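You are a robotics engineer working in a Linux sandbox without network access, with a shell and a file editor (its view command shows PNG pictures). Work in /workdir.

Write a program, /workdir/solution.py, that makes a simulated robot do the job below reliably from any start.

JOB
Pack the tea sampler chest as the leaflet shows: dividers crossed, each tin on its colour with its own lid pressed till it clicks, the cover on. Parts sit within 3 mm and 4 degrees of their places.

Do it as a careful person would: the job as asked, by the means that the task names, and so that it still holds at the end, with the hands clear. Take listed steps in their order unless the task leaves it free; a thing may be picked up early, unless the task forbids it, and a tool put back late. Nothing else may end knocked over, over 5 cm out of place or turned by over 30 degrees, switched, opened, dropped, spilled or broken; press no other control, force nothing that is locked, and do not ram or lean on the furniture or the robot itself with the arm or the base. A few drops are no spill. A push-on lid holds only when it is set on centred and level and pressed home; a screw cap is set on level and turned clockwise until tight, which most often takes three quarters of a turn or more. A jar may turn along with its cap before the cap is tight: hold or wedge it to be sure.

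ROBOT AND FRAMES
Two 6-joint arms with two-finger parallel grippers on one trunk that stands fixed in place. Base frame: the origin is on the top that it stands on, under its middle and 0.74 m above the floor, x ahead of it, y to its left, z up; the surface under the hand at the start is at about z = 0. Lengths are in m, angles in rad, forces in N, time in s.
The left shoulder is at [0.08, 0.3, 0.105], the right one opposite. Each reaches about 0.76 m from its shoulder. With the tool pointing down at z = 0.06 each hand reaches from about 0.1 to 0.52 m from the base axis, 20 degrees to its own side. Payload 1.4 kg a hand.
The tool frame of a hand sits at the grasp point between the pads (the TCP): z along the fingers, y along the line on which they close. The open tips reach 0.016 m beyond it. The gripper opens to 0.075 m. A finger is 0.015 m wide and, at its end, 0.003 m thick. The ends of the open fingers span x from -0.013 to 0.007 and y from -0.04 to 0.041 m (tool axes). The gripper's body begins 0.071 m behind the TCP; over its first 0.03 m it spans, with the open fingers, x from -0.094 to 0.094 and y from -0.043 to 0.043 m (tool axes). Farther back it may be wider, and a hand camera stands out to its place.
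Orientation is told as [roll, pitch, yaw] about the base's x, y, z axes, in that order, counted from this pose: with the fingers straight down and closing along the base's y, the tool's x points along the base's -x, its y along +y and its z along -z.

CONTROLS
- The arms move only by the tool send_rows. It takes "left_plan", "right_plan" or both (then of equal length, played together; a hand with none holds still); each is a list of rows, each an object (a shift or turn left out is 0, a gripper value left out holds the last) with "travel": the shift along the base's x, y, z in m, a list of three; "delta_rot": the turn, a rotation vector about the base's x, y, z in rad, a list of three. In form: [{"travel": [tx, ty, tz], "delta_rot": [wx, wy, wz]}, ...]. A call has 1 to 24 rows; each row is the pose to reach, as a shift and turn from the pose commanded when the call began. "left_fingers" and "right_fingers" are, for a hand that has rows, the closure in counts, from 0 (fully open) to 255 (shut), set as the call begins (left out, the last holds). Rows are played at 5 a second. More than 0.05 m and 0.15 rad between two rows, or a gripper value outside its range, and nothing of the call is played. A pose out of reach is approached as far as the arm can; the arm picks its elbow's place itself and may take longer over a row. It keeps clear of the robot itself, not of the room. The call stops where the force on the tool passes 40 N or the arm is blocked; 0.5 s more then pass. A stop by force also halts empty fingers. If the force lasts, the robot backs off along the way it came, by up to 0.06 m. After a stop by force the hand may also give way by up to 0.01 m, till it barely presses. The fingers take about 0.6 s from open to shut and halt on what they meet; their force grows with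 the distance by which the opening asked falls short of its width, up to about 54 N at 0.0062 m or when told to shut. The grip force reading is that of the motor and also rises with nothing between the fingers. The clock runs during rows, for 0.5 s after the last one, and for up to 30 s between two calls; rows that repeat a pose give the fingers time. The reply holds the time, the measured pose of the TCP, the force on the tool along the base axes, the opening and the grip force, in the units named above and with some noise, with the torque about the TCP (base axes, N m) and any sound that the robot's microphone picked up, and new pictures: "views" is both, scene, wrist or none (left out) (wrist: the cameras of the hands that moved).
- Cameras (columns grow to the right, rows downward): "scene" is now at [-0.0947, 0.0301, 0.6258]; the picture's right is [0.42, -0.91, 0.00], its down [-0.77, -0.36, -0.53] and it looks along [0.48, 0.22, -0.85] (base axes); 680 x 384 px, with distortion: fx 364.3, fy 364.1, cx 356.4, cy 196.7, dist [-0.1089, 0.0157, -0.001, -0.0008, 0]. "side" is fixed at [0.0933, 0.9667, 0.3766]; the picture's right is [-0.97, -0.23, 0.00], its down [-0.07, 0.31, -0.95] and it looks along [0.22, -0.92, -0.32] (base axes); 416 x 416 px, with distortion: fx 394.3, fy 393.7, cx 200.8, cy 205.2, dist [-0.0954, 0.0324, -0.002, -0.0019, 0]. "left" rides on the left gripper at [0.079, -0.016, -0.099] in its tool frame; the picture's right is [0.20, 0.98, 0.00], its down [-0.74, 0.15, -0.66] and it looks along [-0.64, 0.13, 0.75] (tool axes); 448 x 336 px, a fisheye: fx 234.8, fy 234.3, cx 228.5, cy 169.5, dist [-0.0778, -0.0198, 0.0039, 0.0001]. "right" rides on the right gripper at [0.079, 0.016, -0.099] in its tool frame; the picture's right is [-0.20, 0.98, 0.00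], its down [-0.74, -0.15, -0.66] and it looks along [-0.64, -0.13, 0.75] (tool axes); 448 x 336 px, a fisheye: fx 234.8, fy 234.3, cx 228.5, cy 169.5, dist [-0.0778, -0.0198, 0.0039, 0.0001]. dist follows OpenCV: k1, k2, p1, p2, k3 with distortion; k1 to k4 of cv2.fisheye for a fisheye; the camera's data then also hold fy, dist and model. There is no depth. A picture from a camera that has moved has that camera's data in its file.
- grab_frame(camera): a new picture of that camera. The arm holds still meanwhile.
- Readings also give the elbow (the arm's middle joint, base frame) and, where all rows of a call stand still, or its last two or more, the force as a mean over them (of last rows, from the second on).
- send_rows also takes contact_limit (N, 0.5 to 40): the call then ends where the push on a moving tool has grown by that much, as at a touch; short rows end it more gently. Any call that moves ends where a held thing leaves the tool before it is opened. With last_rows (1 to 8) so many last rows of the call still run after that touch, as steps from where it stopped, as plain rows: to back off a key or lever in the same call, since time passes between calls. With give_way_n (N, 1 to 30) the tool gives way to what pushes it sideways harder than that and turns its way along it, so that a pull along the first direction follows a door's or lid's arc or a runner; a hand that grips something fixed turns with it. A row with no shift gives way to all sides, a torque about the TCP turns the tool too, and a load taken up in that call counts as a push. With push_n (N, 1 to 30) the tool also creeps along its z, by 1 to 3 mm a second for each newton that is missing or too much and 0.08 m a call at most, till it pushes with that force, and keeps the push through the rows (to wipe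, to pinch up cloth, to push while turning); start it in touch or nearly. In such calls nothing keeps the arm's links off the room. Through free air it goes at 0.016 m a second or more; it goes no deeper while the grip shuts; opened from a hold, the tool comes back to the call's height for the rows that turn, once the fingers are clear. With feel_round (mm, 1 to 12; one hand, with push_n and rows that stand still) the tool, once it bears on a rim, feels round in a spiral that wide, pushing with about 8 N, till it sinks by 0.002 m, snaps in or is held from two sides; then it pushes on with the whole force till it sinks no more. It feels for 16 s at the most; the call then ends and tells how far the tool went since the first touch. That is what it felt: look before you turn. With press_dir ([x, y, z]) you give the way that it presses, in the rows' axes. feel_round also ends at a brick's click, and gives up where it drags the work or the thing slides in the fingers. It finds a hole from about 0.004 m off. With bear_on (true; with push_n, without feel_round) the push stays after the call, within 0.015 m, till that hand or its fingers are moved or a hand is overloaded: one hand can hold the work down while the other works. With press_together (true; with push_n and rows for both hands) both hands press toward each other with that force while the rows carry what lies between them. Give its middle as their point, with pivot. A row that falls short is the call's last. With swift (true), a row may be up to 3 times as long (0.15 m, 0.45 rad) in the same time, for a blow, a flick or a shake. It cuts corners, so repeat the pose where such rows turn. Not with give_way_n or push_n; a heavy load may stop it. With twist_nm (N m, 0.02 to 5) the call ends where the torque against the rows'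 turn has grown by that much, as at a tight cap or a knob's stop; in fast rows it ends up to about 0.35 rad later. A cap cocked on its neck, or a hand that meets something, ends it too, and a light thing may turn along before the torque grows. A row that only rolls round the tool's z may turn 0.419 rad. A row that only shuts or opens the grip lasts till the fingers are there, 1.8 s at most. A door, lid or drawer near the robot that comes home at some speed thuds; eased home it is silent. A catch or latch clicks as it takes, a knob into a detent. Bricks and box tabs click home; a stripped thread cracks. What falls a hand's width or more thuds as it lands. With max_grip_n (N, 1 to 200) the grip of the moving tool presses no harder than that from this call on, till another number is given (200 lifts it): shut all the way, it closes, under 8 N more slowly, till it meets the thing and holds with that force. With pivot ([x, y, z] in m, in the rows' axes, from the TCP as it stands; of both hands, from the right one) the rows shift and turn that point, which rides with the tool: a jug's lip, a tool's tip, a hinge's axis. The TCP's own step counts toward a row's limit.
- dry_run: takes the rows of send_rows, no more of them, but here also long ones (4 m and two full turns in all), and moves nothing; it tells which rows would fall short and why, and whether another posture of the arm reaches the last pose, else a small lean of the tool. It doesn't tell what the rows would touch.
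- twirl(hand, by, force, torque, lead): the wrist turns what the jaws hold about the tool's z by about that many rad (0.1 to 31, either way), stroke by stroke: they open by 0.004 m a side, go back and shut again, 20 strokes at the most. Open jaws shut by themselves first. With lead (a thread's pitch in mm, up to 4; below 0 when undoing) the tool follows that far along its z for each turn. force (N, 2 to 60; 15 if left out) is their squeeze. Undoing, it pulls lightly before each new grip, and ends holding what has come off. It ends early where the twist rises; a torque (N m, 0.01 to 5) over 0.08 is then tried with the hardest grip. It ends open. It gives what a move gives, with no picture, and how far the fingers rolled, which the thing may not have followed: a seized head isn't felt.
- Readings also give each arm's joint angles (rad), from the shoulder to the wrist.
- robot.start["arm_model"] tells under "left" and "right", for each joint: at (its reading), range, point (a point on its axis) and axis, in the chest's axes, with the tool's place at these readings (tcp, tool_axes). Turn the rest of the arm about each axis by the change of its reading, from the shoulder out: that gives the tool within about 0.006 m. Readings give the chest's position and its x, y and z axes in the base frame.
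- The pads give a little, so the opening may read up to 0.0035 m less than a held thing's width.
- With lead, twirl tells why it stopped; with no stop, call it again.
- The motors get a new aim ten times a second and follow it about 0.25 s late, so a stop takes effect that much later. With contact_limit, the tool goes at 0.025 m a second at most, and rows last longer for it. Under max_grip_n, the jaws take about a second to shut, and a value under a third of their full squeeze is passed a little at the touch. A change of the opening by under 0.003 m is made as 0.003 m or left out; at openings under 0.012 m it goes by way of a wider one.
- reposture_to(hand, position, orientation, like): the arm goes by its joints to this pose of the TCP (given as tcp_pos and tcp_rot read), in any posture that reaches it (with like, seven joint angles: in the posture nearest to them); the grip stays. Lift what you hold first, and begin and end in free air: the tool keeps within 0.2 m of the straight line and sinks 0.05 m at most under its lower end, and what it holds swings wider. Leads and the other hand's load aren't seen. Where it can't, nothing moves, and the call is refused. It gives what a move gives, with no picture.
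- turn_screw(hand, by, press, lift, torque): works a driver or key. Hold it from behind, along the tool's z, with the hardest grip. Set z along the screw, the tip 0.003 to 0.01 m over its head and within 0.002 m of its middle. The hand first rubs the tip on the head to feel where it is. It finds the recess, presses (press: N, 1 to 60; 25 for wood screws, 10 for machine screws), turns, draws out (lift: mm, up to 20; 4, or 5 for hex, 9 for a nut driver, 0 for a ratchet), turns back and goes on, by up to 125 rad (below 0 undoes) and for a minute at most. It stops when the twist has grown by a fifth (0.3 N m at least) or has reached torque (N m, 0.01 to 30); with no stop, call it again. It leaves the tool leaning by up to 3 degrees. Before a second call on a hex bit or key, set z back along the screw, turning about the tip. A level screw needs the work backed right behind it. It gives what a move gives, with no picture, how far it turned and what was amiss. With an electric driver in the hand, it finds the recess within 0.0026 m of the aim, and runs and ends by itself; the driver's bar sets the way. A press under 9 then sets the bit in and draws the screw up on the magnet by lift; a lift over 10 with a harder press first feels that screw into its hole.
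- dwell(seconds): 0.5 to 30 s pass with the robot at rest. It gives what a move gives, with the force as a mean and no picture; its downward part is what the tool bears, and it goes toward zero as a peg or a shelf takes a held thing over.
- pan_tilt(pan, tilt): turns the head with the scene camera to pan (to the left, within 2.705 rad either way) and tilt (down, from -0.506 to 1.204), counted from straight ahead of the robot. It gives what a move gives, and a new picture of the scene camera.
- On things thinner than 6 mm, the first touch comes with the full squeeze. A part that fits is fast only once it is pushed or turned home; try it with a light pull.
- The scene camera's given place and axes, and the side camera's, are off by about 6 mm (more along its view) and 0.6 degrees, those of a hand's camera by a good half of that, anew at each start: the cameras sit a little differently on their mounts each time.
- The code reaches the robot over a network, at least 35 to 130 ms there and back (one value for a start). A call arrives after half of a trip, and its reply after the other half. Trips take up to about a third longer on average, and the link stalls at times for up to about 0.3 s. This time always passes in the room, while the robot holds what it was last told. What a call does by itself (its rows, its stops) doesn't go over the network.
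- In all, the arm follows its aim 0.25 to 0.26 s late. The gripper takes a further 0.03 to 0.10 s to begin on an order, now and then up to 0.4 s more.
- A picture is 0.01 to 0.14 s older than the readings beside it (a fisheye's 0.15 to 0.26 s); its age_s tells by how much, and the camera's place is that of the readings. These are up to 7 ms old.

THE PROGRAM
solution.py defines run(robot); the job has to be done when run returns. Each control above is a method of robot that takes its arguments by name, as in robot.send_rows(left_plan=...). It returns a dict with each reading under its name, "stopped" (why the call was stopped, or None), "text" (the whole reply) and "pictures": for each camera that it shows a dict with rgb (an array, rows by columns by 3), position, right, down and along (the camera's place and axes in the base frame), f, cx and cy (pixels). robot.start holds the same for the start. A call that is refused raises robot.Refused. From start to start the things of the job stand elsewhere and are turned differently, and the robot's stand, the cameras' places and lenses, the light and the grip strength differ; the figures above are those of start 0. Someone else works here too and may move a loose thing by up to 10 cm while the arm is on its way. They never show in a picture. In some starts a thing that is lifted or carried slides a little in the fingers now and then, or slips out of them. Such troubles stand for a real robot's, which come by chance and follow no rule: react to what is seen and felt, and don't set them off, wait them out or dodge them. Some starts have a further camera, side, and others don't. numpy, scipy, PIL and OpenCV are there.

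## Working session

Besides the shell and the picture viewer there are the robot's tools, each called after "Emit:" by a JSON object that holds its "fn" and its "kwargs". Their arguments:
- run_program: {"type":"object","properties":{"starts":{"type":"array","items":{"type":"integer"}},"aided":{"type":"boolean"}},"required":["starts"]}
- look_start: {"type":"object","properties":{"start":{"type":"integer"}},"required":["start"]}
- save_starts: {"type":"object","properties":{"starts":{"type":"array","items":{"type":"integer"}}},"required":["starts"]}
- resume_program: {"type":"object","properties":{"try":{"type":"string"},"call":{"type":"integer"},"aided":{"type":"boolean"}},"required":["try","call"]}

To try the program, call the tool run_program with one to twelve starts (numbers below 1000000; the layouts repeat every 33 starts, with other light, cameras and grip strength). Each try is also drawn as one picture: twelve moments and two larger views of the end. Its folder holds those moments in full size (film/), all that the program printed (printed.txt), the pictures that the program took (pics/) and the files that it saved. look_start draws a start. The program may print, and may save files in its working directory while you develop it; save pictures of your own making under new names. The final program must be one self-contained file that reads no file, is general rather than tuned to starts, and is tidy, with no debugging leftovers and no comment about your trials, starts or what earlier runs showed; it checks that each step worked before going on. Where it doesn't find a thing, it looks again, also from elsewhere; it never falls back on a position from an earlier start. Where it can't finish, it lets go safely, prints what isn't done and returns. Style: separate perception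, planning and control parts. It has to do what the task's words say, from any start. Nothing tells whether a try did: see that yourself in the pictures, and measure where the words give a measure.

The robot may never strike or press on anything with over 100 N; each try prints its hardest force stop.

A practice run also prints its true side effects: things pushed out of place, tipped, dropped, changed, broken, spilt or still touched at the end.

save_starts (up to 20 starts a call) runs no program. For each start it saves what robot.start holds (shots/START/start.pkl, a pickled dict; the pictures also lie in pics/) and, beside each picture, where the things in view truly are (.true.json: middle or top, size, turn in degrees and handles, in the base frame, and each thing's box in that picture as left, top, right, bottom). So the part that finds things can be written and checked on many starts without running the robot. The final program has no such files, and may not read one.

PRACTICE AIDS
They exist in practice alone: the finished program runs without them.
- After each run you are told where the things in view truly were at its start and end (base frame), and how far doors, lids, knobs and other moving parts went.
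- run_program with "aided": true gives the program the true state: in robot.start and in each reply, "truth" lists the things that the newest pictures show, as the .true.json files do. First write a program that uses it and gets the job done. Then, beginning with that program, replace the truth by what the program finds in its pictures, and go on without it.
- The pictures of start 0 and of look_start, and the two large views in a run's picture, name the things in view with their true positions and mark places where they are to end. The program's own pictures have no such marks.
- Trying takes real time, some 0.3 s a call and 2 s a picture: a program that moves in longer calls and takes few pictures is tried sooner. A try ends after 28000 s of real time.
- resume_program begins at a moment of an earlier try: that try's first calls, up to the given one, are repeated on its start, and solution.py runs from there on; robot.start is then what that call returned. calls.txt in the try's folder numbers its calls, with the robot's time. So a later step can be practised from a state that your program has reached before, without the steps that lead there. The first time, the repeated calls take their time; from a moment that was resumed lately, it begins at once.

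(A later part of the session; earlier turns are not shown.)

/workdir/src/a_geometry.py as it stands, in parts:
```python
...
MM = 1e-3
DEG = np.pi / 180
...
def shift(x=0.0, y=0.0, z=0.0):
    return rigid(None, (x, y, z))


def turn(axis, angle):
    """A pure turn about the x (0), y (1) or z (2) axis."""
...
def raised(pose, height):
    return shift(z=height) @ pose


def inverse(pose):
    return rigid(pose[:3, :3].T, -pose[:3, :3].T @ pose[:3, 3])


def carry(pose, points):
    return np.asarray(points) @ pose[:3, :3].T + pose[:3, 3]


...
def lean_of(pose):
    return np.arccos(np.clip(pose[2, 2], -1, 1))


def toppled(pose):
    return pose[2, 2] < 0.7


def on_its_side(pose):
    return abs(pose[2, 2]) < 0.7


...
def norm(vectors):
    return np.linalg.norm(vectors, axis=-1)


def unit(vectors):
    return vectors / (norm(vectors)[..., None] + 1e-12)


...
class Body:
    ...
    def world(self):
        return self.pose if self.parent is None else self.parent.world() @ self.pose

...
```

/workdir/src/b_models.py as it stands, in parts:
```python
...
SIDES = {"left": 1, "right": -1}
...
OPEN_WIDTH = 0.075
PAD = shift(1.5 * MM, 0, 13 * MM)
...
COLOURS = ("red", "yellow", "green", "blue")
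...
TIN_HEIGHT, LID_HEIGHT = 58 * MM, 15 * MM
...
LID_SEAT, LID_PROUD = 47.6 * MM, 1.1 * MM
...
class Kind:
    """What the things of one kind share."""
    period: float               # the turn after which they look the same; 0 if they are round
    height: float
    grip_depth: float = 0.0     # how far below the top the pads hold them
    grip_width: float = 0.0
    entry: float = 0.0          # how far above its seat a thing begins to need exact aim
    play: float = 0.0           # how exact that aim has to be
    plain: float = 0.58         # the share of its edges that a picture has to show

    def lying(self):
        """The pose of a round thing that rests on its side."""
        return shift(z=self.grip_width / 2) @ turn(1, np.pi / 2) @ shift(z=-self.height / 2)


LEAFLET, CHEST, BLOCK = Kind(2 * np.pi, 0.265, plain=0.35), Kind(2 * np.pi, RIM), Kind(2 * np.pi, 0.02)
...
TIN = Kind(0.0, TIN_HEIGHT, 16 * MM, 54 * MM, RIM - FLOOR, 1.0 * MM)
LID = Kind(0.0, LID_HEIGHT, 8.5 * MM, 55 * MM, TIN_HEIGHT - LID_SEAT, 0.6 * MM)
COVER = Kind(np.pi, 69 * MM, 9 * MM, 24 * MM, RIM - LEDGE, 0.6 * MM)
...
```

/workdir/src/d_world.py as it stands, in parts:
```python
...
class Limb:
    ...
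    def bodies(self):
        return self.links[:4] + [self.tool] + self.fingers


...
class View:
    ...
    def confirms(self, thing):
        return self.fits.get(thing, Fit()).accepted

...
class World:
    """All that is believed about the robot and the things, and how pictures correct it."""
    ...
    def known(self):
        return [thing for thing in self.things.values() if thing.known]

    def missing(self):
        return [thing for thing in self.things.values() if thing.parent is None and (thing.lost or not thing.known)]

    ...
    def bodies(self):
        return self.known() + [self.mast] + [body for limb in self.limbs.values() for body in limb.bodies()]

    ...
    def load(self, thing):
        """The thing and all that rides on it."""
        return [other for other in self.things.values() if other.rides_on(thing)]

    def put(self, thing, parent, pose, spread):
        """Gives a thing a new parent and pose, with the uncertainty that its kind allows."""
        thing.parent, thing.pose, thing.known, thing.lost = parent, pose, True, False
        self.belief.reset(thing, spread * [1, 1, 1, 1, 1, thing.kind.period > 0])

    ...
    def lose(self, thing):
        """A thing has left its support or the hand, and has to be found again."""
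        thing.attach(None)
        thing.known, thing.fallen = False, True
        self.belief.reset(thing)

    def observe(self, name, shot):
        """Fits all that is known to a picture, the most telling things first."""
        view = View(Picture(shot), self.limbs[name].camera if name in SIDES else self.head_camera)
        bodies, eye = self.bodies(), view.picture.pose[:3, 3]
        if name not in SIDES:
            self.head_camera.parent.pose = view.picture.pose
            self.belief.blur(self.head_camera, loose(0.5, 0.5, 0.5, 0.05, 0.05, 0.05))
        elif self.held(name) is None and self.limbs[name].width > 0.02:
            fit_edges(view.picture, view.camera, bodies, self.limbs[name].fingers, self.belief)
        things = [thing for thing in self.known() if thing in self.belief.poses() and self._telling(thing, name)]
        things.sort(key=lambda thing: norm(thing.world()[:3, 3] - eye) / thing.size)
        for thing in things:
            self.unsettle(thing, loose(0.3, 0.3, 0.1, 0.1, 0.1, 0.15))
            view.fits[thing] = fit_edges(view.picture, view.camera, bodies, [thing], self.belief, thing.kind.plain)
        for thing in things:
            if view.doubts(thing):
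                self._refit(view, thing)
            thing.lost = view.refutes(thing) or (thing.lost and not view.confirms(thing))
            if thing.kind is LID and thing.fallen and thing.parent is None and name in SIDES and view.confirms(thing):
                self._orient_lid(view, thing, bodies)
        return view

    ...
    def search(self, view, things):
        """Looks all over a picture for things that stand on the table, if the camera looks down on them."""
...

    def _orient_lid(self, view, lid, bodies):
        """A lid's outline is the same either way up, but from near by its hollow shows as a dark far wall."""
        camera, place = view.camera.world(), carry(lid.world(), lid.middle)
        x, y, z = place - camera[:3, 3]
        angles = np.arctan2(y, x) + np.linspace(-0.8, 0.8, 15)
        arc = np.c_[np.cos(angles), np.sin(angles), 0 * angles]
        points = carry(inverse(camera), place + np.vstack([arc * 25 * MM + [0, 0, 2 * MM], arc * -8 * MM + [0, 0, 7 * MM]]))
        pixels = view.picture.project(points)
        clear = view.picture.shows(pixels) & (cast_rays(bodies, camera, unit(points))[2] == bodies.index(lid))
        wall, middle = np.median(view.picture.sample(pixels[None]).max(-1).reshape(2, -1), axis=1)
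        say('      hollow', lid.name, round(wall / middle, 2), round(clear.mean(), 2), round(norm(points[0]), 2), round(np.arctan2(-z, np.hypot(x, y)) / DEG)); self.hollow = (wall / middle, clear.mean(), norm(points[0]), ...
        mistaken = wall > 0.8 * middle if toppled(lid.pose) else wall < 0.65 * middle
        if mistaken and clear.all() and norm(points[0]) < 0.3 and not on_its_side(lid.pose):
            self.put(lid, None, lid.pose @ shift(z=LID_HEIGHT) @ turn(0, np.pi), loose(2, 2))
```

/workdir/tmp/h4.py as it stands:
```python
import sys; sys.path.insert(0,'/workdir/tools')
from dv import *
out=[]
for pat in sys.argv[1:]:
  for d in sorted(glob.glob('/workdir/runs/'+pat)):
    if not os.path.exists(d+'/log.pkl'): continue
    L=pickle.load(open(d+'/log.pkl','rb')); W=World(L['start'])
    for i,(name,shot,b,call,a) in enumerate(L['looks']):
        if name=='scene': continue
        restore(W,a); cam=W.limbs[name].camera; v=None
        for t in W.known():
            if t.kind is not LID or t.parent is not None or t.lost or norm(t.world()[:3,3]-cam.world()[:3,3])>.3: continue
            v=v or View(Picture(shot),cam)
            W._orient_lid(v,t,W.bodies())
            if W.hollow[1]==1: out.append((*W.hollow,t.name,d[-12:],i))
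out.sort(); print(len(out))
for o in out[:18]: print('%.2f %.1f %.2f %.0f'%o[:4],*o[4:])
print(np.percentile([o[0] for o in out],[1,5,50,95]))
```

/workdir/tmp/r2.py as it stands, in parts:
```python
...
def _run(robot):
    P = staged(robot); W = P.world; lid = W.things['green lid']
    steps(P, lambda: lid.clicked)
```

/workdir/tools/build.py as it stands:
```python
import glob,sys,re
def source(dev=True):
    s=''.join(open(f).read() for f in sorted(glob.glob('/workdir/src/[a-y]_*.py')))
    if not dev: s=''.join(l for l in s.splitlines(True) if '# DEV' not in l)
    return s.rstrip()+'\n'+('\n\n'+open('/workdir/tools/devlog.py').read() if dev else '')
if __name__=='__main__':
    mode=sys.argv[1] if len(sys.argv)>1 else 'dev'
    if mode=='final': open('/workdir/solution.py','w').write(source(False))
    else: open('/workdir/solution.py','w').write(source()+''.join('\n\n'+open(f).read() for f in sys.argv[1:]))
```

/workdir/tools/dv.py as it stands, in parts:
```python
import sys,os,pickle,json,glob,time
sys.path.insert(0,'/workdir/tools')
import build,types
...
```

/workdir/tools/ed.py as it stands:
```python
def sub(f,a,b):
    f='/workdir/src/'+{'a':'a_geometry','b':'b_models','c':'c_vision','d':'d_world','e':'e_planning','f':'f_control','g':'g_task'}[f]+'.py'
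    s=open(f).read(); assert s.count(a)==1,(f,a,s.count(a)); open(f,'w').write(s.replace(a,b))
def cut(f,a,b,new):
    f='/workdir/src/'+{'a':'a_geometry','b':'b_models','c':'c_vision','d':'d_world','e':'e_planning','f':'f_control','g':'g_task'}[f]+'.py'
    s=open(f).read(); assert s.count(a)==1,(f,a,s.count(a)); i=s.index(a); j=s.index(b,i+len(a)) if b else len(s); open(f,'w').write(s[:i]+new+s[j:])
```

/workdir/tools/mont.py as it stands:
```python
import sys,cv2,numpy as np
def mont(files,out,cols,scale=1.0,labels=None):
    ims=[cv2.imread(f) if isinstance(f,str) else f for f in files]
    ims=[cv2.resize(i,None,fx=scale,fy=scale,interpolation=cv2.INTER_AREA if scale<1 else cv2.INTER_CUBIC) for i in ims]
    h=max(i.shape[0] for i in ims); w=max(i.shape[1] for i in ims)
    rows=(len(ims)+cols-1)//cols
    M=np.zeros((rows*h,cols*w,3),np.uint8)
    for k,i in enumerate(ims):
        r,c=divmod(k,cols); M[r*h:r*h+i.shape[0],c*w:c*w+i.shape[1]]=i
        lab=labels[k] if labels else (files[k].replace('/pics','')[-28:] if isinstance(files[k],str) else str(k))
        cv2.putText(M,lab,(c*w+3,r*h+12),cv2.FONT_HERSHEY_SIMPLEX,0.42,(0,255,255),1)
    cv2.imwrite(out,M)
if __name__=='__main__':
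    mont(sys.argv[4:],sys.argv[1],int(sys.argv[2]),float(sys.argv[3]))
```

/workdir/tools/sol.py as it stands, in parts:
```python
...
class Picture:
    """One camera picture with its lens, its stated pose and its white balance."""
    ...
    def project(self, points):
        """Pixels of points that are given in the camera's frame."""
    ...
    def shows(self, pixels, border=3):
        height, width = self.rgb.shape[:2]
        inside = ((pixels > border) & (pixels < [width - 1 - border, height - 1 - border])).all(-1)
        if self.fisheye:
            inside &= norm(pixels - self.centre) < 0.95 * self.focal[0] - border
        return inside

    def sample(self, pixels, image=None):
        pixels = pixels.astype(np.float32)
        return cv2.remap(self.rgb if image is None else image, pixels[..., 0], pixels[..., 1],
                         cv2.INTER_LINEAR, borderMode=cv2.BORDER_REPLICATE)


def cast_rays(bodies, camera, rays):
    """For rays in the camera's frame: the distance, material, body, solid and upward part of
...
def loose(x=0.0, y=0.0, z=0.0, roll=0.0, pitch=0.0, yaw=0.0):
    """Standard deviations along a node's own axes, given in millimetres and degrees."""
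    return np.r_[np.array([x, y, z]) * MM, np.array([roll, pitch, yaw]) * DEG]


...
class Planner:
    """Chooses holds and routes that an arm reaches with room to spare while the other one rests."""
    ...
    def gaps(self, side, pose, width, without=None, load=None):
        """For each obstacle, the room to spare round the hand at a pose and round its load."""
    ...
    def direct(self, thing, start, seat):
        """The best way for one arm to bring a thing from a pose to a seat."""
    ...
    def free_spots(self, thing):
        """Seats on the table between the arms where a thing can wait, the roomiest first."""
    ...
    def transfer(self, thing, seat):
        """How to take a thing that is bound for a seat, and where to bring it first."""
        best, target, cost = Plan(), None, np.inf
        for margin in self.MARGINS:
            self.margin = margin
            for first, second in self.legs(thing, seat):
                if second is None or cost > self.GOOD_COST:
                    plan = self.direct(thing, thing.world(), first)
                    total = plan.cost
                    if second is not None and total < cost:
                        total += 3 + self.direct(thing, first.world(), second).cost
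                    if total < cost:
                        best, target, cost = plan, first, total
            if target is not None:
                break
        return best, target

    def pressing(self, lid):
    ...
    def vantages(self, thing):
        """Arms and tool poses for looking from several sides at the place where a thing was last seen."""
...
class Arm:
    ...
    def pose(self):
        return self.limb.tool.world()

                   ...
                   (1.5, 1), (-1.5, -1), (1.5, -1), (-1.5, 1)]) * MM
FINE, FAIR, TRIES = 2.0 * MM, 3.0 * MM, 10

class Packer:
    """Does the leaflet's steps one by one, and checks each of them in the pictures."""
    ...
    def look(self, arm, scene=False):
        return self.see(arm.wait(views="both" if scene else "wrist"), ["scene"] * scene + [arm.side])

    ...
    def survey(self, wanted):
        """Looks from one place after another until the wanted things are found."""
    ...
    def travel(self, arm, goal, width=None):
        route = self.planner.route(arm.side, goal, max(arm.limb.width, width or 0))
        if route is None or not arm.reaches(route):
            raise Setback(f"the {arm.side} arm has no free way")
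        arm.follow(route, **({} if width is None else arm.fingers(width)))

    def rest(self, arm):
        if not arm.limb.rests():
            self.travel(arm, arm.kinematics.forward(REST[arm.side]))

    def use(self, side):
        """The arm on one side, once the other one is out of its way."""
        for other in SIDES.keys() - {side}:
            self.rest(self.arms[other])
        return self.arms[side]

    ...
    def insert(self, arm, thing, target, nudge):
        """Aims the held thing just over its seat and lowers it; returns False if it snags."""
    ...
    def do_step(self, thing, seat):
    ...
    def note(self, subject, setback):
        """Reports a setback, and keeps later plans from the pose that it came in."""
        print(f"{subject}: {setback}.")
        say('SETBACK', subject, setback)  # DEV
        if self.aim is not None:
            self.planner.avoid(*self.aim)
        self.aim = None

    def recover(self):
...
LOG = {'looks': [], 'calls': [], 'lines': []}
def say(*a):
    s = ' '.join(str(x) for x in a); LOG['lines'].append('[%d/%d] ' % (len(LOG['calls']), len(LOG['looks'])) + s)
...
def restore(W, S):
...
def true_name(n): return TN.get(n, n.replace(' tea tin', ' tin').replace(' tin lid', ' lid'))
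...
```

```bash
cd /workdir; cat > tmp/h5.py <<'E'
import sys; sys.path.insert(0,'/workdir/tools')
from dv import *
out=[]; RS=np.arange(-20,29.1,1)
for pat in sys.argv[2:]:
  for d in sorted(glob.glob('/workdir/runs/'+pat)):
    if not os.path.exists(d+'/log.pkl'): continue
    L=pickle.load(open(d+'/log.pkl','rb')); W=World(L['start']); tilt={}
    for i,(name,shot,b,call,a) in enumerate(L['looks']):
        tr=L['calls'][call-1][2].get('truth') if call else None
        for t in (tr if isinstance(tr,list) else (tr or {}).get('things',[])): tilt[true_name(t['name'])]=t.get('tilt',0)
        if name=='scene': continue
        restore(W,a); cam=W.limbs[name].camera.world(); pic=None
        for t in W.known():
            if t.kind is not LID or t.parent is not None or t.lost or on_its_side(t.pose): continue
            place=carry(t.world(),t.middle); x,y,z=place-cam[:3,3]; el=np.arctan2(-z,np.hypot(x,y))/DEG; dist=norm(place-cam[:3,3])
            if dist>.3: continue
            pic=pic or Picture(shot)
            an=np.arctan2(y,x)+np.linspace(-.8,.8,15); arc=np.c_[np.cos(an),np.sin(an),0*an]
            q=carry(inverse(cam),place+arc[None]*RS[:,None,None]*MM+[0,0,7.5*MM]); px=pic.project(q)
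            if not pic.shows(px).all() or (cast_rays(W.bodies(),cam,unit(q[:45].reshape(-1,3)))[2]!=W.bodies().index(t)).any(): continue
            out.append(dict(run=d[-12:],i=i,lid=t.name,el=el,dist=dist,tilt=tilt.get(t.name,180 if d[-12:-9] in('047','048') and t.name=='green lid' else 0),p=np.median(pic.sample(px),axis=1)))
pickle.dump(out,open(sys.argv[1],'wb')); print(len(out))
E
python3 tmp/h5.py tmp/up.pkl '041*' '040*' & python3 tmp/h5.py tmp/down.pkl '048*' '047*' '049*'; wait; cat > tmp/h6.py <<'E'
import sys; sys.path.insert(0,'/workdir/tools')
from dv import *
A=pickle.load(open('/workdir/tmp/up.pkl','rb'))+pickle.load(open('/workdir/tmp/down.pkl','rb'))
A=[d for d in A if 25<d['el']<65]; RS=np.arange(-20,29.1,1); ix=lambda r:int(r+20)
def f(d):
    o=[]
    for ch in (d['p'].max(1),d['p'].mean(1),d['p'].min(1)):
        l=np.log(ch+6)
        o+=[l[ix(21)]-l[ix(-8)], (l[ix(10):ix(25)]-l[ix(3):ix(18)]).min(), l[ix(17):ix(24)].min()-min(l[ix(-5):ix(12)].max(),l[ix(24):ix(27)+1].max())]
    return np.array(o)
U=np.array([f(d) for d in A if d['tilt']<45]); D=np.array([f(d) for d in A if d['tilt']>135])
print(len(U),len(D)); print('up min',U.min(0));print('up 1% ',np.percentile(U,1,axis=0));print('dn max',D.max(0));print('dn med',np.median(D,axis=0))
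for d in sorted([d for d in A if d['tilt']>135],key=lambda d:-f(d)[0])[:3]: print(d['lid'],round(d['el']),d['p'].max(1)[14::2].round().astype(int))
E
python3 tmp/h6.py; cat > tmp/p2.py <<'E'
import sys; sys.path.insert(0,'/workdir/tools')
from dv import *
L=pickle.load(open('/workdir/runs/049_start134/log.pkl','rb')); W=World(L['start']); restore(W,L['looks'][12][4]); P=Planner(W); t=W.things['green lid']
for m in P.MARGINS:
    P.margin=m
    for s in itertools.islice(P.free_spots(t),4):
        t0=time.time(); p=P.direct(t,t.world(),s); print(m,s.pose[:2,3],p.cost,p.side,p.hold is not None and 180-lean_of(p.hold)/DEG,round(time.time()-t0,1))
E
python3 tmp/p2.py
```

```text
28
868
802 19
up min [-0.45 -0.24 -0.5  -0.52 -0.3  -0.57 -0.61 -0.38 -0.69]
up 1%  [-0.31 -0.14 -0.2  -0.34 -0.15 -0.3  -0.39 -0.22 -0.46]
dn max [-0.36 -0.2  -0.41 -0.45 -0.29 -0.52 -0.56 -0.38 -0.62]
dn med [-0.72 -0.47 -0.73 -0.86 -0.6  -0.88 -1.04 -0.79 -1.1 ]
green lid 55 [72 73 73 72 72 70 69 66 61 59 56 49 46 48 47 49 79 92]
green lid 41 [60 58 53 50 48 46 44 41 33 34 34 36 38 39 40 41 70 91]
green lid 55 [78 78 77 76 75 71 69 67 63 60 58 49 47 49 49 51 78 98]
0.01 [ 0.16 -0.  ] inf None False 0.5
0.01 [ 0.26 -0.12] inf None False 0.4
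0.01 [0.16 0.06] inf None False 0.6
0.01 [ 0.16 -0.06] inf None False 0.4
0.005 [ 0.16 -0.  ] inf None False 0.6
0.005 [ 0.26 -0.12] 4.6219643008301 left 35.0 0.4
0.005 [0.16 0.06] inf None False 0.6
0.005 [ 0.16 -0.06] inf None False 0.4
0.002 [ 0.16 -0.  ] 9.171568720210402 left 35.0 0.6
0.002 [ 0.26 -0.12] 3.553312510908114 left 35.0 0.4
0.002 [0.16 0.06] inf None False 0.6
0.002 [ 0.16 -0.06] inf None False 0.5
```

```bash
cd /workdir; cat > tmp/e6.py <<'E'
import sys; sys.path.insert(0,'/workdir/tools')
from ed import *
cut('d','    def _orient_lid(self, view, lid, bodies):',None,'''    def _orient_lid(self, view, lid, bodies):
        """A lid's outline is the same either way up. Seen at a slant from near by, though, its hollow shows:
        the far wall is darker than the floor before it and the rim behind it."""
        camera, top = view.camera.world(), raised(lid.world(), LID_HEIGHT / 2)
        x, y, z = sight = carry(top, lid.middle) - camera[:3, 3]
        angles = np.arctan2(y, x) + np.linspace(-0.8, 0.8, 15)
        arcs = np.arange(28)[:, None, None] * MM * np.c_[np.cos(angles), np.sin(angles), 0 * angles]
        points = (sight + arcs) @ camera[:3, :3]
        pixels, owners = view.picture.project(points), cast_rays(bodies, camera, unit(points[22]))[2]
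        if 0.42 < -z / norm(sight) < 0.9 and norm(sight) < 0.3 and view.picture.shows(pixels).all():
            floor, wall, rim = np.split(np.median(view.picture.sample(pixels).max(-1), axis=1), [15, 24])
            hollow = wall.min() < 0.72 * min(floor.max(), rim.max())
            say('      hollow', lid.name, round(wall.min() / min(floor.max(), rim.max()), 2)); self.hollow = (wall.min() / min(floor.max(), rim.max()), (owners == bodies.index(lid)).mean(), norm(sight), -z / norm(sight))  # DEV
            if hollow != toppled(lid.pose) and (owners == bodies.index(lid)).all():
                self.put(lid, None, lid.pose @ shift(z=LID_HEIGHT) @ turn(0, np.pi), loose(2, 2))


''')
sub('d','''            if thing.kind is LID and thing.fallen and thing.parent is None and name in SIDES and view.confirms(thing):
                self._orient_lid(view, thing, bodies)
''','''            lies_flat = thing.parent is None and not on_its_side(thing.pose)
            if thing.kind is LID and thing.fallen and lies_flat and view.confirms(thing):
                self._orient_lid(view, thing, bodies)
''')
sub('e','''            if target is not None:
                break
        return best, target
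''','''            if target is not None and not (on_its_side(thing.world()) and on_its_side(target.world())):
                break
        return best, target
''')
sub('b','''        """The pose of a round thing that rests on its side."""
        return shift(z=self.grip_width / 2) @ turn(1, np.pi / 2) @ shift(z=-self.height / 2)
''','''        """The pose of a round thing that rests on its side."""
        return shift(z=self.grip_width / 2) @ turn(1, np.pi / 2 + self.taper) @ shift(z=-self.height / 2)
''')
sub('b','''a picture has to show
''','''a picture has to show
    taper: float = 0.0          # how far its wall leans in toward the top
''')
sub('b','TIN_HEIGHT - LID_SEAT, 0.6 * MM)','TIN_HEIGHT - LID_SEAT, 0.6 * MM, taper=3 * DEG)')
sub('g','3.0 * MM, 10','3.0 * MM, 16')
E
python3 tmp/e6.py; sed -i 's/W._orient_lid(v,t,W.bodies())/W.hollow=(0,0); on_its_side(t.pose) or W._orient_lid(v,t,W.bodies())/; s/for o in out\[:18\]/for o in out[:6]+out[-3:]/' tmp/h4.py; python3 tmp/h4.py '048*' '047*' '049*' & python3 tmp/h4.py '041*' '040*' > tmp/o.txt; wait; cat tmp/o.txt
cat > tools/flip.py <<'E'
def steps(P, thing, until, most=10):
    seat = dict(P.steps)[thing]
    for k in range(most):
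        if until(): return True
        try: P.do_step(thing, seat)
        except Setback as e: P.note(thing.name, e); P.recover()
def true_tilt(robot, name):
    tr = robot.grab_frame(camera='scene').get('truth'); tr = tr if isinstance(tr, list) else tr['things']
    return next((t.get('tilt') for t in tr if true_name(t['name']) == name), None)
def _run(robot):
    P = Packer(robot); W = P.world
    view = W.observe("scene", robot.start["pictures"]["scene"])
    W.search(view, [t for t in W.missing() if t.kind is not LEAFLET]); P.survey(W.things.values())
    for c in COLOURS:
        lid = W.things[c + ' lid']
        for pretend in (True, False):
            n = len(LOG['calls'])
            if pretend: W.put(lid, None, lid.pose @ shift(z=LID_HEIGHT) @ turn(0, np.pi), loose(2, 2)); lid.fallen = False
            else:
                W.lose(lid); P.survey([lid])
                for side, pose in list(P.planner.vantages(lid))[:2]:
                    with contextlib.suppress(Setback): P.travel(P.use(side), raised(pose, -0.04), OPEN_WIDTH); P.look(P.arms[side])
            seen = toppled(lid.pose)
            ok = steps(P, lid, lambda: lid.known and not lid.lost and not toppled(lid.pose))
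            for a in P.arms.values(): P.rest(a)
            tilt = true_tilt(robot, lid.name); print(c, pretend, 'seen', seen, 'ok', ok, 'tilt', tilt, 'calls', len(LOG['calls']) - n); say('RESULT', c, pretend, seen, ok, tilt)
            if pretend and (tilt or 0) < 170: break
E
python3 tools/build.py tools/flip.py
```

```text
20
0.23 1.0 0.24 1 green lid 048_start134 10
0.26 1.0 0.25 1 green lid 048_start134 14
0.27 1.0 0.21 1 green lid 048_start134 12
0.27 1.0 0.21 1 green lid 048_start134 16
0.29 1.0 0.25 1 green lid 047_start134 14
0.30 1.0 0.21 1 green lid 047_start134 16
0.63 1.0 0.19 1 green lid 049_start134 24
0.65 1.0 0.21 1 green lid 048_start134 20
0.71 1.0 0.15 1 green lid 049_start134 25
[0.24 0.26 0.48 0.65]
792
0.73 1.0 0.13 1 green lid 041_start111 95
0.79 1.0 0.13 1 blue lid /040_start96 106
0.79 1.0 0.13 1 green lid /040_start92 97
0.81 1.0 0.14 0 green lid 041_start103 93
0.82 1.0 0.14 1 yellow lid 041_start104 84
0.82 1.0 0.15 1 green lid 041_start111 94
1.08 1.0 0.25 1 red lid 041_start112 47
1.08 1.0 0.25 1 red lid 041_start112 50
1.86 1.0 0.21 1 yellow lid 040_start101 63
[0.83 0.9  1.01 1.05]
```

Emit:
{"fn": "run_program", "kwargs": {"starts": [1,5,9,12], "aided": true}}

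```text
start 1: the program ran to its end; ended at 761 s after 239 calls; force stops 1, the hardest at 47 N; side effects: none; picture: runs/050_start1/film.png
truly, at the start (base frame, m): sampler chest middle [0.398, 0.083, 0.021], turned -92.0 degrees; dark divider middle [0.198, 0.288, 0.025], turned -70.0 degrees; pale divider middle [0.247, 0.306, 0.025], turned -70.0 degrees; red tea tin middle [0.222, 0.169, 0.029], turned -162.0 degrees; yellow tea tin middle [0.267, -0.217, 0.029], turned 11.0 degrees; green tea tin middle [0.172, -0.029, 0.029], turned -14.0 degrees; blue tea tin middle [0.098, -0.171, 0.029], turned 172.0 degrees; chest cover middle [0.383, 0.311, 0.035], turned -101.0 degrees; red tin lid middle [0.37, -0.112, 0.008], turned -28.0 degrees; yellow tin lid middle [0.357, -0.346, 0.008], turned -55.0 degrees; green tin lid middle [0.402, -0.252, 0.008], turned -137.0 degrees; blue tin lid middle [0.523, -0.133, 0.008], turned -132.0 degrees; divider block middle [0.223, 0.297, 0.01], turned -70.0 degrees; leaflet middle [0.63, 0.161, 0.133], turned -85.0 degrees
truly, at the end (base frame, m): sampler chest middle [0.398, 0.083, 0.021], turned -92.0 degrees; dark divider middle [0.198, 0.288, 0.025], turned -70.0 degrees; pale divider middle [0.247, 0.306, 0.025], turned -70.0 degrees; red tea tin middle [0.222, 0.169, 0.029], turned -162.0 degrees; yellow tea tin middle [0.267, -0.217, 0.029], turned 11.0 degrees; green tea tin middle [0.172, -0.029, 0.029], turned -14.0 degrees; blue tea tin middle [0.098, -0.171, 0.029], turned 172.0 degrees; chest cover middle [0.383, 0.311, 0.035], turned -101.0 degrees; red tin lid middle [0.37, -0.112, 0.008], turned -28.0 degrees; yellow tin lid middle [0.231, -0.137, 0.008], turned -179.0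 degrees; green tin lid middle [0.141, 0.073, 0.008], turned 50.0 degrees; blue tin lid middle [0.523, -0.133, 0.008], turned -132.0 degrees; divider block middle [0.223, 0.297, 0.01], turned -70.0 degrees
red lid: no arm can move it.
red lid: no arm can move it.
red lid: no arm can move it.
red lid: no arm can move it.
red lid: no arm can move it.
red lid: no arm can move it.
red lid: no arm can move it.
red lid: no arm can move it.
red lid: no arm can move it.
red lid: no arm can move it.
red True seen True ok None tilt 0 calls 1
yellow True seen True ok True tilt 180 calls 27
yellow lid: the fingers did not get round it.
yellow False seen True ok None tilt 180 calls 82
green lid: the fingers did not get round it.
green True seen True ok True tilt 180 calls 43
green lid: the fingers did not get round it.
green lid: stopped in row 2 (left hand): the force on the tool passed its limit at 47 N (the readings are from after the stop); the commanded pose is now the measured one.
green False seen True ok True tilt 0 calls 79
blue lid: no arm can move it.
blue lid: no arm can move it.
blue lid: no arm can move it.
blue lid: no arm can move it.
blue lid: no arm can move it.
blue lid: no arm can move it.
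blue lid: no arm can move it.
blue lid: no arm can move it.
blue lid: no arm can move it.
blue lid: no arm can move it.
blue True seen True ok None tilt 0 calls 1
tins off r 234.4 y 270.8 g 231.6 b 242.1
calls 238 looks 76 cpu 953 t None

start 5: the program ran to its end; ended at 535 s after 190 calls; force stops 1, the hardest at 40 N; side effects: none; picture: runs/050_start5/film.png
truly, at the start (base frame, m): sampler chest middle [0.308, 0.068, 0.021], turned -78.0 degrees; dark divider middle [0.21, 0.237, 0.025], turned -60.0 degrees; pale divider middle [0.255, 0.263, 0.025], turned -60.0 degrees; red tea tin middle [0.301, -0.081, 0.029], turned 43.0 degrees; yellow tea tin middle [0.472, 0.085, 0.029], turned 47.0 degrees; green tea tin middle [0.324, -0.199, 0.029], turned 112.0 degrees; blue tea tin middle [0.095, -0.125, 0.029], turned 88.0 degrees; chest cover middle [0.405, 0.308, 0.035], turned 102.0 degrees; red tin lid middle [0.406, -0.156, 0.008], turned -82.0 degrees; yellow tin lid middle [0.168, 0.073, 0.008], turned 157.0 degrees; green tin lid middle [0.234, -0.178, 0.008], turned 99.0 degrees; blue tin lid middle [0.191, -0.349, 0.008], turned 164.0 degrees; divider block middle [0.232, 0.25, 0.01], turned -60.0 degrees; leaflet middle [0.629, 0.044, 0.133], turned -88.0 degrees
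truly, at the end (base frame, m): 
red lid: a pose is out of the left arm's reach.
red lid: no arm can move it.
red lid: no arm can move it.
red lid: no arm can move it.
red lid: no arm can move it.
red lid: no arm can move it.
red lid: no arm can move it.
red lid: no arm can move it.
red lid: no arm can move it.
red lid: no arm can move it.
red True seen True ok None tilt 0 calls 10
yellow True seen True ok True tilt 180 calls 31
yellow lid: no arm can move it.
yellow lid: no arm can move it.
yellow lid: no arm can move it.
yellow lid: no arm can move it.
yellow lid: no arm can move it.
yellow lid: no arm can move it.
yellow lid: no arm can move it.
yellow lid: no arm can move it.
yellow lid: no arm can move it.
yellow lid: no arm can move it.
yellow False seen True ok None tilt 180 calls 16
green lid: stopped in row 3 (right hand): the force on the tool passed its limit at 40 N (the readings are from after the stop); the commanded pose is now the measured one.
green True seen True ok True tilt 180 calls 57
green False seen True ok True tilt None calls 40
blue True seen True ok True tilt None calls 30
calls 189 looks 63 cpu 987 t None

start 9: the program ran to its end; ended at 134 s after 10 calls; force stops 0; side effects: none; picture: runs/050_start9/film.png
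truly, at the start (base frame, m): sampler chest middle [0.221, 0.033, 0.021], turned 164.0 degrees; dark divider middle [0.214, 0.253, 0.025], turned -114.0 degrees; pale divider middle [0.262, 0.231, 0.025], turned -114.0 degrees; red tea tin middle [0.197, -0.136, 0.029], turned 55.0 degrees; yellow tea tin middle [0.439, -0.109, 0.029], turned -59.0 degrees; green tea tin middle [0.231, -0.371, 0.029], turned -25.0 degrees; blue tea tin middle [0.399, 0.084, 0.029], turned 133.0 degrees; chest cover middle [0.388, 0.242, 0.035], turned 88.0 degrees; red tin lid middle [0.304, -0.175, 0.008], turned 56.0 degrees; yellow tin lid middle [0.569, -0.169, 0.008], turned -131.0 degrees; green tin lid middle [0.173, -0.274, 0.008], turned -86.0 degrees; blue tin lid middle [0.474, -0.22, 0.008], turned -24.0 degrees; divider block middle [0.238, 0.242, 0.01], turned -114.0 degrees; leaflet middle [0.627, 0.145, 0.133], turned -87.0 degrees
truly, at the end (base frame, m): sampler chest middle [0.221, 0.033, 0.021], turned 164.0 degrees; dark divider middle [0.214, 0.253, 0.025], turned -114.0 degrees; pale divider middle [0.262, 0.231, 0.025], turned -114.0 degrees; red tea tin middle [0.197, -0.136, 0.029], turned 55.0 degrees; yellow tea tin middle [0.439, -0.109, 0.029], turned -59.0 degrees; green tea tin middle [0.231, -0.371, 0.029], turned -25.0 degrees; blue tea tin middle [0.399, 0.084, 0.029], turned 133.0 degrees; chest cover middle [0.388, 0.242, 0.035], turned 88.0 degrees; red tin lid middle [0.304, -0.175, 0.008], turned 56.0 degrees; yellow tin lid middle [0.569, -0.169, 0.008], turned -131.0 degrees; green tin lid middle [0.173, -0.274, 0.008], turned -86.0 degrees; blue tin lid middle [0.474, -0.22, 0.008], turned -24.0 degrees; divider block middle [0.238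, 0.242, 0.01], turned -114.0 degrees
red lid: no arm can move it.
red lid: no arm can move it.
red lid: no arm can move it.
red lid: no arm can move it.
red lid: no arm can move it.
red lid: no arm can move it.
red lid: no arm can move it.
red lid: no arm can move it.
red lid: no arm can move it.
red lid: no arm can move it.
red True seen True ok None tilt 0 calls 1
yellow lid: no arm can move it.
yellow lid: no arm can move it.
yellow lid: no arm can move it.
yellow lid: no arm can move it.
yellow lid: no arm can move it.
yellow lid: no arm can move it.
yellow lid: no arm can move it.
yellow lid: no arm can move it.
yellow lid: no arm can move it.
yellow lid: no arm can move it.
yellow True seen True ok None tilt 0 calls 1
green lid: no arm can move it.
green lid: no arm can move it.
green lid: no arm can move it.
green lid: no arm can move it.
green lid: no arm can move it.
green lid: no arm can move it.
green lid: no arm can move it.
green lid: no arm can move it.
green lid: no arm can move it.
green lid: no arm can move it.
green True seen True ok None tilt 0 calls 1
blue lid: no arm can move it.
blue lid: no arm can move it.
blue lid: no arm can move it.
blue lid: no arm can move it.
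blue lid: no arm can move it.
blue lid: no arm can move it.
blue lid: no arm can move it.
blue lid: no arm can move it.
blue lid: no arm can move it.
blue lid: no arm can move it.
blue True seen True ok None tilt 0 calls 1
tins off r 179.7 y 428.3 g 339.1 b 401.5
calls 9 looks 2 cpu 1156 t None

start 12: the program ran to its end; ended at 294 s after 88 calls; force stops 0; side effects: none; picture: runs/050_start12/film.png
truly, at the start (base frame, m): sampler chest middle [0.198, 0.055, 0.021], turned 120.0 degrees; dark divider middle [0.218, 0.256, 0.025], turned -107.0 degrees; pale divider middle [0.268, 0.241, 0.025], turned -107.0 degrees; red tea tin middle [0.459, -0.036, 0.029], turned 70.0 degrees; yellow tea tin middle [0.386, 0.137, 0.029], turned -90.0 degrees; green tea tin middle [0.462, -0.158, 0.029], turned -21.0 degrees; blue tea tin middle [0.358, -0.049, 0.029], turned 34.0 degrees; chest cover middle [0.417, 0.279, 0.035], turned -85.0 degrees; red tin lid middle [0.249, -0.339, 0.008], turned 175.0 degrees; yellow tin lid middle [0.442, -0.334, 0.008], turned -68.0 degrees; green tin lid middle [0.238, -0.219, 0.008], turned 39.0 degrees; blue tin lid middle [0.226, -0.106, 0.008], turned 52.0 degrees; divider block middle [0.243, 0.249, 0.01], turned -107.0 degrees; leaflet middle [0.628, 0.154, 0.133], turned -93.0 degrees
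truly, at the end (base frame, m): 
red lid: the fingers did not get round it.
red True seen True ok True tilt None calls 39
yellow lid: no arm can move it.
yellow lid: no arm can move it.
yellow lid: no arm can move it.
yellow lid: no arm can move it.
yellow lid: no arm can move it.
yellow lid: no arm can move it.
yellow lid: no arm can move it.
yellow lid: no arm can move it.
yellow lid: no arm can move it.
yellow lid: no arm can move it.
yellow True seen True ok None tilt None calls 1
green True seen True ok True tilt None calls 14
blue True seen True ok True tilt None calls 28
calls 87 looks 29 cpu 384 t None
```

```bash
cd /workdir; grep -v ' home \|lower\| aim \|no arm\| set \|hollow\|look scene' runs/050_start1/notes.txt | cut -c1-150 | sed -n '18,150p' | grep -v 'look ' | head -90
```

```text
[30/12]       truth yl [ 8.5 34.6 19.5] yaw 0 tilt 93/180
[30/12]   left [  -6.1  -24.4  -27.9   30.4 -113.6 -107.8] False
[33/12]       TEXT taken
[33/12] RESULT yellow True True True 180
[36/13]   survey []
[40/14]       truth yl [-8.8  4.3 19.3] yaw 0 tilt 93/180
[46/15]       truth yl [-8.9  4.5 19.3] yaw 0 tilt 93/180
[49/16]       truth yl [-8.8  4.7 19.3] yaw 0 tilt 93/180
[49/16]   survey []
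[49/16] yellow lid right 95 2.7 spot [0.  0.  6.9] 93 93
[52/18]       truth yl [-8.8  4.3 19.4] yaw 0 tilt 93/180
[55/19]       truth yl [-8.8  4.3 19.4] yaw 0 tilt 93/180
[57/20]       truth yl [-8.8  4.2 19.4] yaw 0 tilt 93/180
[57/20] SETBACK yellow lid the fingers did not get round it
[61/21]       truth yl [-8.8  4.4 19.4] yaw 0 tilt 93/180
[61/21]   survey []
[61/21] yellow lid left 105 1.5 spot [0.  0.  6.9] 93 93
[65/23]       truth yl [-8.9  4.1 19.3] yaw 0 tilt 93/180
[68/24]       truth yl [-8.9  4.1 19.4] yaw 0 tilt 93/180
[75/25]       truth yl [-8.8  4.5 19.4] yaw 0 tilt 93/180
[75/25]   survey []
[75/25] yellow lid left 105 1.5 spot [0.  0.  6.9] 93 93
[79/27]       truth yl [-8.8  4.2 19.3] yaw 0 tilt 93/180
[82/28]       truth yl [-8.7  4.2 19.4] yaw 0 tilt 93/180
[89/29]       truth yl [-8.6  4.4 19.4] yaw 0 tilt 93/180
[89/29]   survey []
[89/29] yellow lid left 105 1.5 spot [0.  0.  6.9] 93 93
[93/31]       truth yl [-8.8  4.  19.4] yaw 0 tilt 93/180
[96/32]       truth yl [-8.8  4.  19.4] yaw 0 tilt 93/180
[103/33]       truth yl [-8.7  4.2 19.4] yaw 0 tilt 93/180
[103/33]   survey []
[103/33] yellow lid left 105 1.5 spot [0.  0.  6.9] 93 93
[107/35]       truth yl [-8.7  3.9 19.3] yaw 0 tilt 93/180
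[110/36]       truth yl [-8.6  4.  19.3] yaw 0 tilt 93/180
[115/36]       TEXT taken
[115/36] RESULT yellow False True None 180
[115/36] green lid right 135 7.7 spot [-0.   0.   6.9] 180 93
[119/38]       truth yl [-8.6  3.9 19.3] yaw 0 tilt 93/180
[122/39]       truth yl [-8.6  3.9 19.3] yaw 0 tilt 93/180
[124/40]       truth yl [-8.7  3.9 19.3] yaw 0 tilt 93/180
[124/40] SETBACK green lid the fingers did not get round it
[125/40] green lid left 135 9.0 spot [0.  0.  6.9] 180 93
[132/42]       truth yl [-8.4  4.1 19.3] yaw 0 tilt 93/180
[135/43]       truth yl [-8.3  4.1 19.3] yaw 0 tilt 93/180
[137/44]       truth yl [-8.4  4.1 19.3] yaw 0 tilt 93/180
[138/44]   grip miss [-1.1  0.1 -0.1  0.2  0.   0. ]
[141/45]       truth yl [-8.4  4.1 19.3] yaw 0 tilt 93/180 | gl [1.5 1.2 1.1] yaw 0 tilt 180/0
[145/47]       truth yl [-8.4  3.9 19.3] yaw 0 tilt 93/180 | gl [ 0.6 -1.1  1.4] yaw 0 tilt 94/85
[148/48]       truth yl [-8.4  3.9 19.3] yaw 0 tilt 93/180 | gl [ 0.4 -1.6  1.7] yaw 0 tilt 93/86
[150/49]       truth yl [-8.4  3.9 19.3] yaw 0 tilt 93/180 | gl [-0.3 -0.9  1.3] yaw 0 tilt 93/86
[150/49]   down [-0.   1.   1.8  0.1  0.  -0.3]
[154/50]       truth yl [-8.4  3.8 19.3] yaw 0 tilt 93/180 | gl [-41.3  -8.9  19.5] yaw 0 tilt 93/180
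[154/50]   left [ 35.7  10.1 -27.9  93.5  54.  -88.7] False
[158/50]       TEXT taken
[158/50] RESULT green True True True 180
[161/51]       truth yl [-8.5  4.2 19.3] yaw 0 tilt 93/180
[161/51]   survey []
[165/52]       truth yl [-8.5  3.9 19.3] yaw 0 tilt 93/180 | gl [ 1.5 -1.1 -0.5] yaw 0 tilt 180/180
[171/53]       truth yl [-9.   4.2 19.3] yaw 0 tilt 93/180 | gl [-0.  -1.9 -0.5] yaw 0 tilt 180/180
[171/53] green lid right 135 5.0 spot [0.  0.  6.9] 180 93
[175/55]       truth yl [-9.1  4.5 19.3] yaw 0 tilt 93/180 | gl [-0.2 -0.9 -0.5] yaw 0 tilt 180/180
[178/56]       truth yl [-6.1 19.2 19.7] yaw 0 tilt 93/180 | gl [-0.1 -0.6 -0.5] yaw 0 tilt 180/180
[180/57]       truth yl [-5.9 19.6 19.7] yaw 0 tilt 93/180 | gl [ 0.  -0.5 -0.5] yaw 0 tilt 180/180
[180/57] SETBACK green lid the fingers did not get round it
[181/57] green lid right 145 6.4 spot [0.  0.  6.9] 180 93
[184/59]       truth yl [-5.8 19.8 19.7] yaw 0 tilt 93/180 | gl [-0.1 -0.1 -0.5] yaw 0 tilt 180/180
[187/60]       truth yl [-5.8 19.9 19.6] yaw 0 tilt 93/180 | gl [ 0.1 -0.4 -0.5] yaw 0 tilt 180/180
[189/61]       truth yl [-5.8 20.1 19.6] yaw 0 tilt 93/180 | gl [ 0.1 -0.2 -0.5] yaw 0 tilt 180/180
[189/61]   grip miss [-1.   0.8  0.2 -0.1  0.1  0.1]
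[192/62]       truth yl [-5.7 20.1 19.6] yaw 0 tilt 93/180 | gl [-0.1 -1.4 -0.3] yaw 0 tilt 180/180
[196/64]       truth yl [-5.4 19.9 19.7] yaw 0 tilt 93/180 | gl [-0.3 -0.4 -0.4] yaw 0 tilt 92/93
[199/65]       truth yl [-5.4 19.9 19.7] yaw 0 tilt 93/180 | gl [ 0.5 -0.7  0.2] yaw 0 tilt 93/94
[201/66]       truth yl [-5.3 19.9 19.7] yaw 0 tilt 93/180 | gl [ 0.9 -1.4 -0.3] yaw 0 tilt 93/94
[201/66]   down [ 1.8  0.2  0.2  0.2 -0.4 -0.1]
[205/67]       truth yl [-5.2 19.6 19.6] yaw 0 tilt 93/180 | gl [-0.3 -1.  -0.3] yaw 0 tilt 93/90
[205/67]   left [ 2.3 -0.6  0.2  0.  -0.  -0.1] False
[205/67] green lid left 45 7.0 spot [0.  0.  6.9] 93 0
[211/69]       truth yl [-4.9 19.  19.6] yaw 0 tilt 93/180 | gl [ 1.  -1.2 -0.2] yaw 0 tilt 93/90
[214/70]       truth yl [-4.8 18.6 19.6] yaw 0 tilt 93/180 | gl [ 0.8 -1.4 -0.3] yaw 0 tilt 93/90
[216/71]       truth yl [-4.5 18.4 19.6] yaw 0 tilt 93/180 | gl [ 0.9 -1.6 -0.5] yaw 0 tilt 93/90
[217/71]   grip miss [ 0.5 -0.2  0.7  0.1  0.   0.3]
[220/72]       truth yl [-4.8 18.3 19.6] yaw 0 tilt 93/180 | gl [-0.3  0.1 -0.2] yaw 0 tilt 93/90
[224/74]       truth yl [-4.5 19.  19.6] yaw 0 tilt 93/180 | gl [ 0.8 -1.8  3. ] yaw 0 tilt 2/2
[227/75]       truth yl [-4.5 19.  19.6] yaw 0 tilt 93/180 | gl [ 0.3 -1.8  2.8] yaw 0 tilt 0/3
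[230/76]       truth yl [-4.5 19.  19.6] yaw 0 tilt 93/180 | gl [ 0.9 -0.5  1.8] yaw 0 tilt 1/4
[230/76]   down [-0.1  0.2 15.3 -0.1 -1.4 -1. ]
[232/76]       TEXT stopped in row 2 (left hand): the force on the tool passed its limit at 47 N (the readings are from after the stop); the commanded
[232/76] SETBACK green lid stopped in row 2 (left hand): the force on the tool passed its limit at 47 N (the readings are from after the stop); the co
```

```bash
cd /workdir; cat > tmp/p3.py <<'E'
import sys; sys.path.insert(0,'/workdir/tools')
from dv import *
def show(run,looks,side,name):
    L=pickle.load(open('/workdir/runs/%s/log.pkl'%run,'rb')); W=World(L['start'])
    for k in looks:
        restore(W,L['looks'][k-1][4]); P=Planner(W); P.margin=0; l=W.limbs[side]; pose=l.tool.world()
        print(run,k,'pad',carry(pose,PAD[:3,3])/MM,'x',pose[:3,0],'z',pose[:3,2],'ang',l.angles(),'F',L['calls'][L['looks'][k-1][3]-1][2][side+'_ft_force'])
        print('   low',[round(carry(b.world(),s.wire)[:,2].min()/MM) for b in [l.tool]+l.fingers+l.links[2:4] for s in b.solids])
        g=P.gaps(side,pose,l.width,W.things[name]); n=[t.name for t in W.known() if t.name!=name]+['r%d'%i for i in range(20)]
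        print('   ',[(n[i],round(g[i]/MM)) for i in np.argsort(g)[:3]])
show('050_start1',[39,40],'right','green lid');show('050_start1',[56,57],'right','green lid'); show('050_start1',[75,76],'left','green lid')
E
python3 tmp/p3.py; grep -B12 -A3 'passed its' runs/050_start5/notes.txt | grep -v 'look scene' | cut -c1-150 | head -24;  sed -n '/^\[22[4-9]\//p;/^\[23[0-2]\//p' runs/050_start1/notes.txt | grep home
```

```text
050_start1 39 pad [ 404.33 -247.31   29.5 ] x [-0.    0.71  0.71] z [-0.    0.71 -0.71] ang [-0.3   0.61  0.17 -0.48  0.74 -1.15] F [0.1, 0.7, 0.7]
   low [28, 55, 162, 110, 24, 25, 27, 24, 25, 27, 271, 152, 73]
    [('r12', 28), ('r11', 45), ('yellow tin', 57)]
050_start1 40 pad [ 404.62 -247.5    20.83] x [-0.    0.71  0.71] z [ 0.    0.71 -0.71] ang [-0.3   0.62  0.18 -0.52  0.74 -1.15] F [0.7, -2.1, 9.1]
   low [19, 46, 153, 101, 15, 17, 18, 15, 16, 18, 267, 144, 64]
    [('r12', 19), ('r11', 47), ('yellow tin', 58)]
050_start1 56 pad [221.53  90.27  29.34] x [0.71 0.   0.71] z [ 0.71  0.   -0.71] ang [ 1.55  0.59  0.18 -0.79 -0.78  1.6 ] F [-0.1, -0.9, 0.1]
   low [28, 55, 162, 110, 24, 25, 27, 24, 25, 27, 274, 156, 93]
    [('red tin', 12), ('r0', 18), ('r12', 28)]
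050_start1 57 pad [221.49  89.83  20.34] x [0.71 0.   0.71] z [ 0.71  0.   -0.71] ang [ 1.55  0.61  0.19 -0.83 -0.78  1.6 ] F [-1.6, 0.0, 8.5]
   low [19, 46, 153, 101, 15, 16, 18, 15, 16, 18, 270, 147, 83]
    [('red tin', 12), ('r0', 17), ('r12', 19)]
050_start1 75 pad [142.25  79.71  21.18] x [ 0.64 -0.32  0.7 ] z [ 0.64 -0.3  -0.71] ang [-1.96 -0.15  1.15 -1.05  0.78 -1.66] F [-2.9, 6.1, 14.6]
   low [19, 47, 154, 102, 15, 17, 18, 16, 17, 19, 302, 149, 84]
    [('r12', 19), ('r2', 20), ('r0', 26)]
050_start1 76 pad [141.86  78.98  23.21] x [ 0.61 -0.32  0.72] z [ 0.65 -0.31 -0.69] ang [-1.98 -0.14  1.15 -1.06  0.81 -1.66] F [-4.2, 13.2, 28.8]
   low [18, 45, 155, 101, 17, 17, 17, 18, 19, 19, 302, 147, 81]
    [('r12', 18), ('r2', 20), ('r0', 26)]
[68/20]       look right che=94/119 gt=80/97 gl=72/94 bt=77/85 cov=74/117 rt=56/59 dd=89/94 rl=25/29 blo=38/53 yl=67/71
[68/20]       truth yl [-1.7 -0.9 -0.5] yaw 0 tilt 180/180
[70/21]       look right che=85/89 gt=58/76 gl=57/82 bt=76/78 rt=27/31 dd=44/50 rl=23/28 blo=15/24 yl=49/57
[70/21]       truth yl [-1.5 -0.8 -0.5] yaw 0 tilt 180/180
[70/21]     home 0 [ 0.9  1.1 -0.1]
[70/21]   grip miss [ 0.8  1.  -0.1  0.3 -0.5  0.1]
[73/22]       look right che=87/100 gl=56/78 gt=121/139 cov=87/148 bt=101/117 rt=104/111 rl=33/33 yl=67/94 yt=81/115
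[73/22]       truth yl [-1.2 -1.5 -0.5] yaw 0 tilt 180/180 | gl [-0.3 -3.6  0.5] yaw 0 tilt 180/0
[76/23]       hollow yellow lid 0.9
[76/24]       look right bt!53/103 gl=68/78 rt=32/32 yl=17/25 gt=116/128 rl=92/93
[76/24]       truth yl [-1.3 -1.2 -0.5] yaw 0 tilt 180/180 | gl [-1.4 -0.7  3.7] yaw 0 tilt 93/87
[78/24]       TEXT stopped in row 3 (right hand): the force on the tool passed its limit at 40 N (the readings are from after the stop); the commanded
[78/24] SETBACK green lid stopped in row 3 (right hand): the force on the tool passed its limit at 40 N (the readings are from after the stop); the co
[82/26]       look right che=90/101 gl=62/78 gt=120/139 cov=70/106 bt=99/117 rt=106/112 rl=30/34 yl=57/95 yt=86/117
[82/26]       truth yl [-1.7 -1.  -0.5] yaw 0 tilt 180/180 | gl [-0.8 -3.4  0.5] yaw 0 tilt 180/0
[228/75]     home 0 [ -0.8  -1.8 -12.8]
[229/75]     home 1 [ -0.4  -1.4 -13.8]
```

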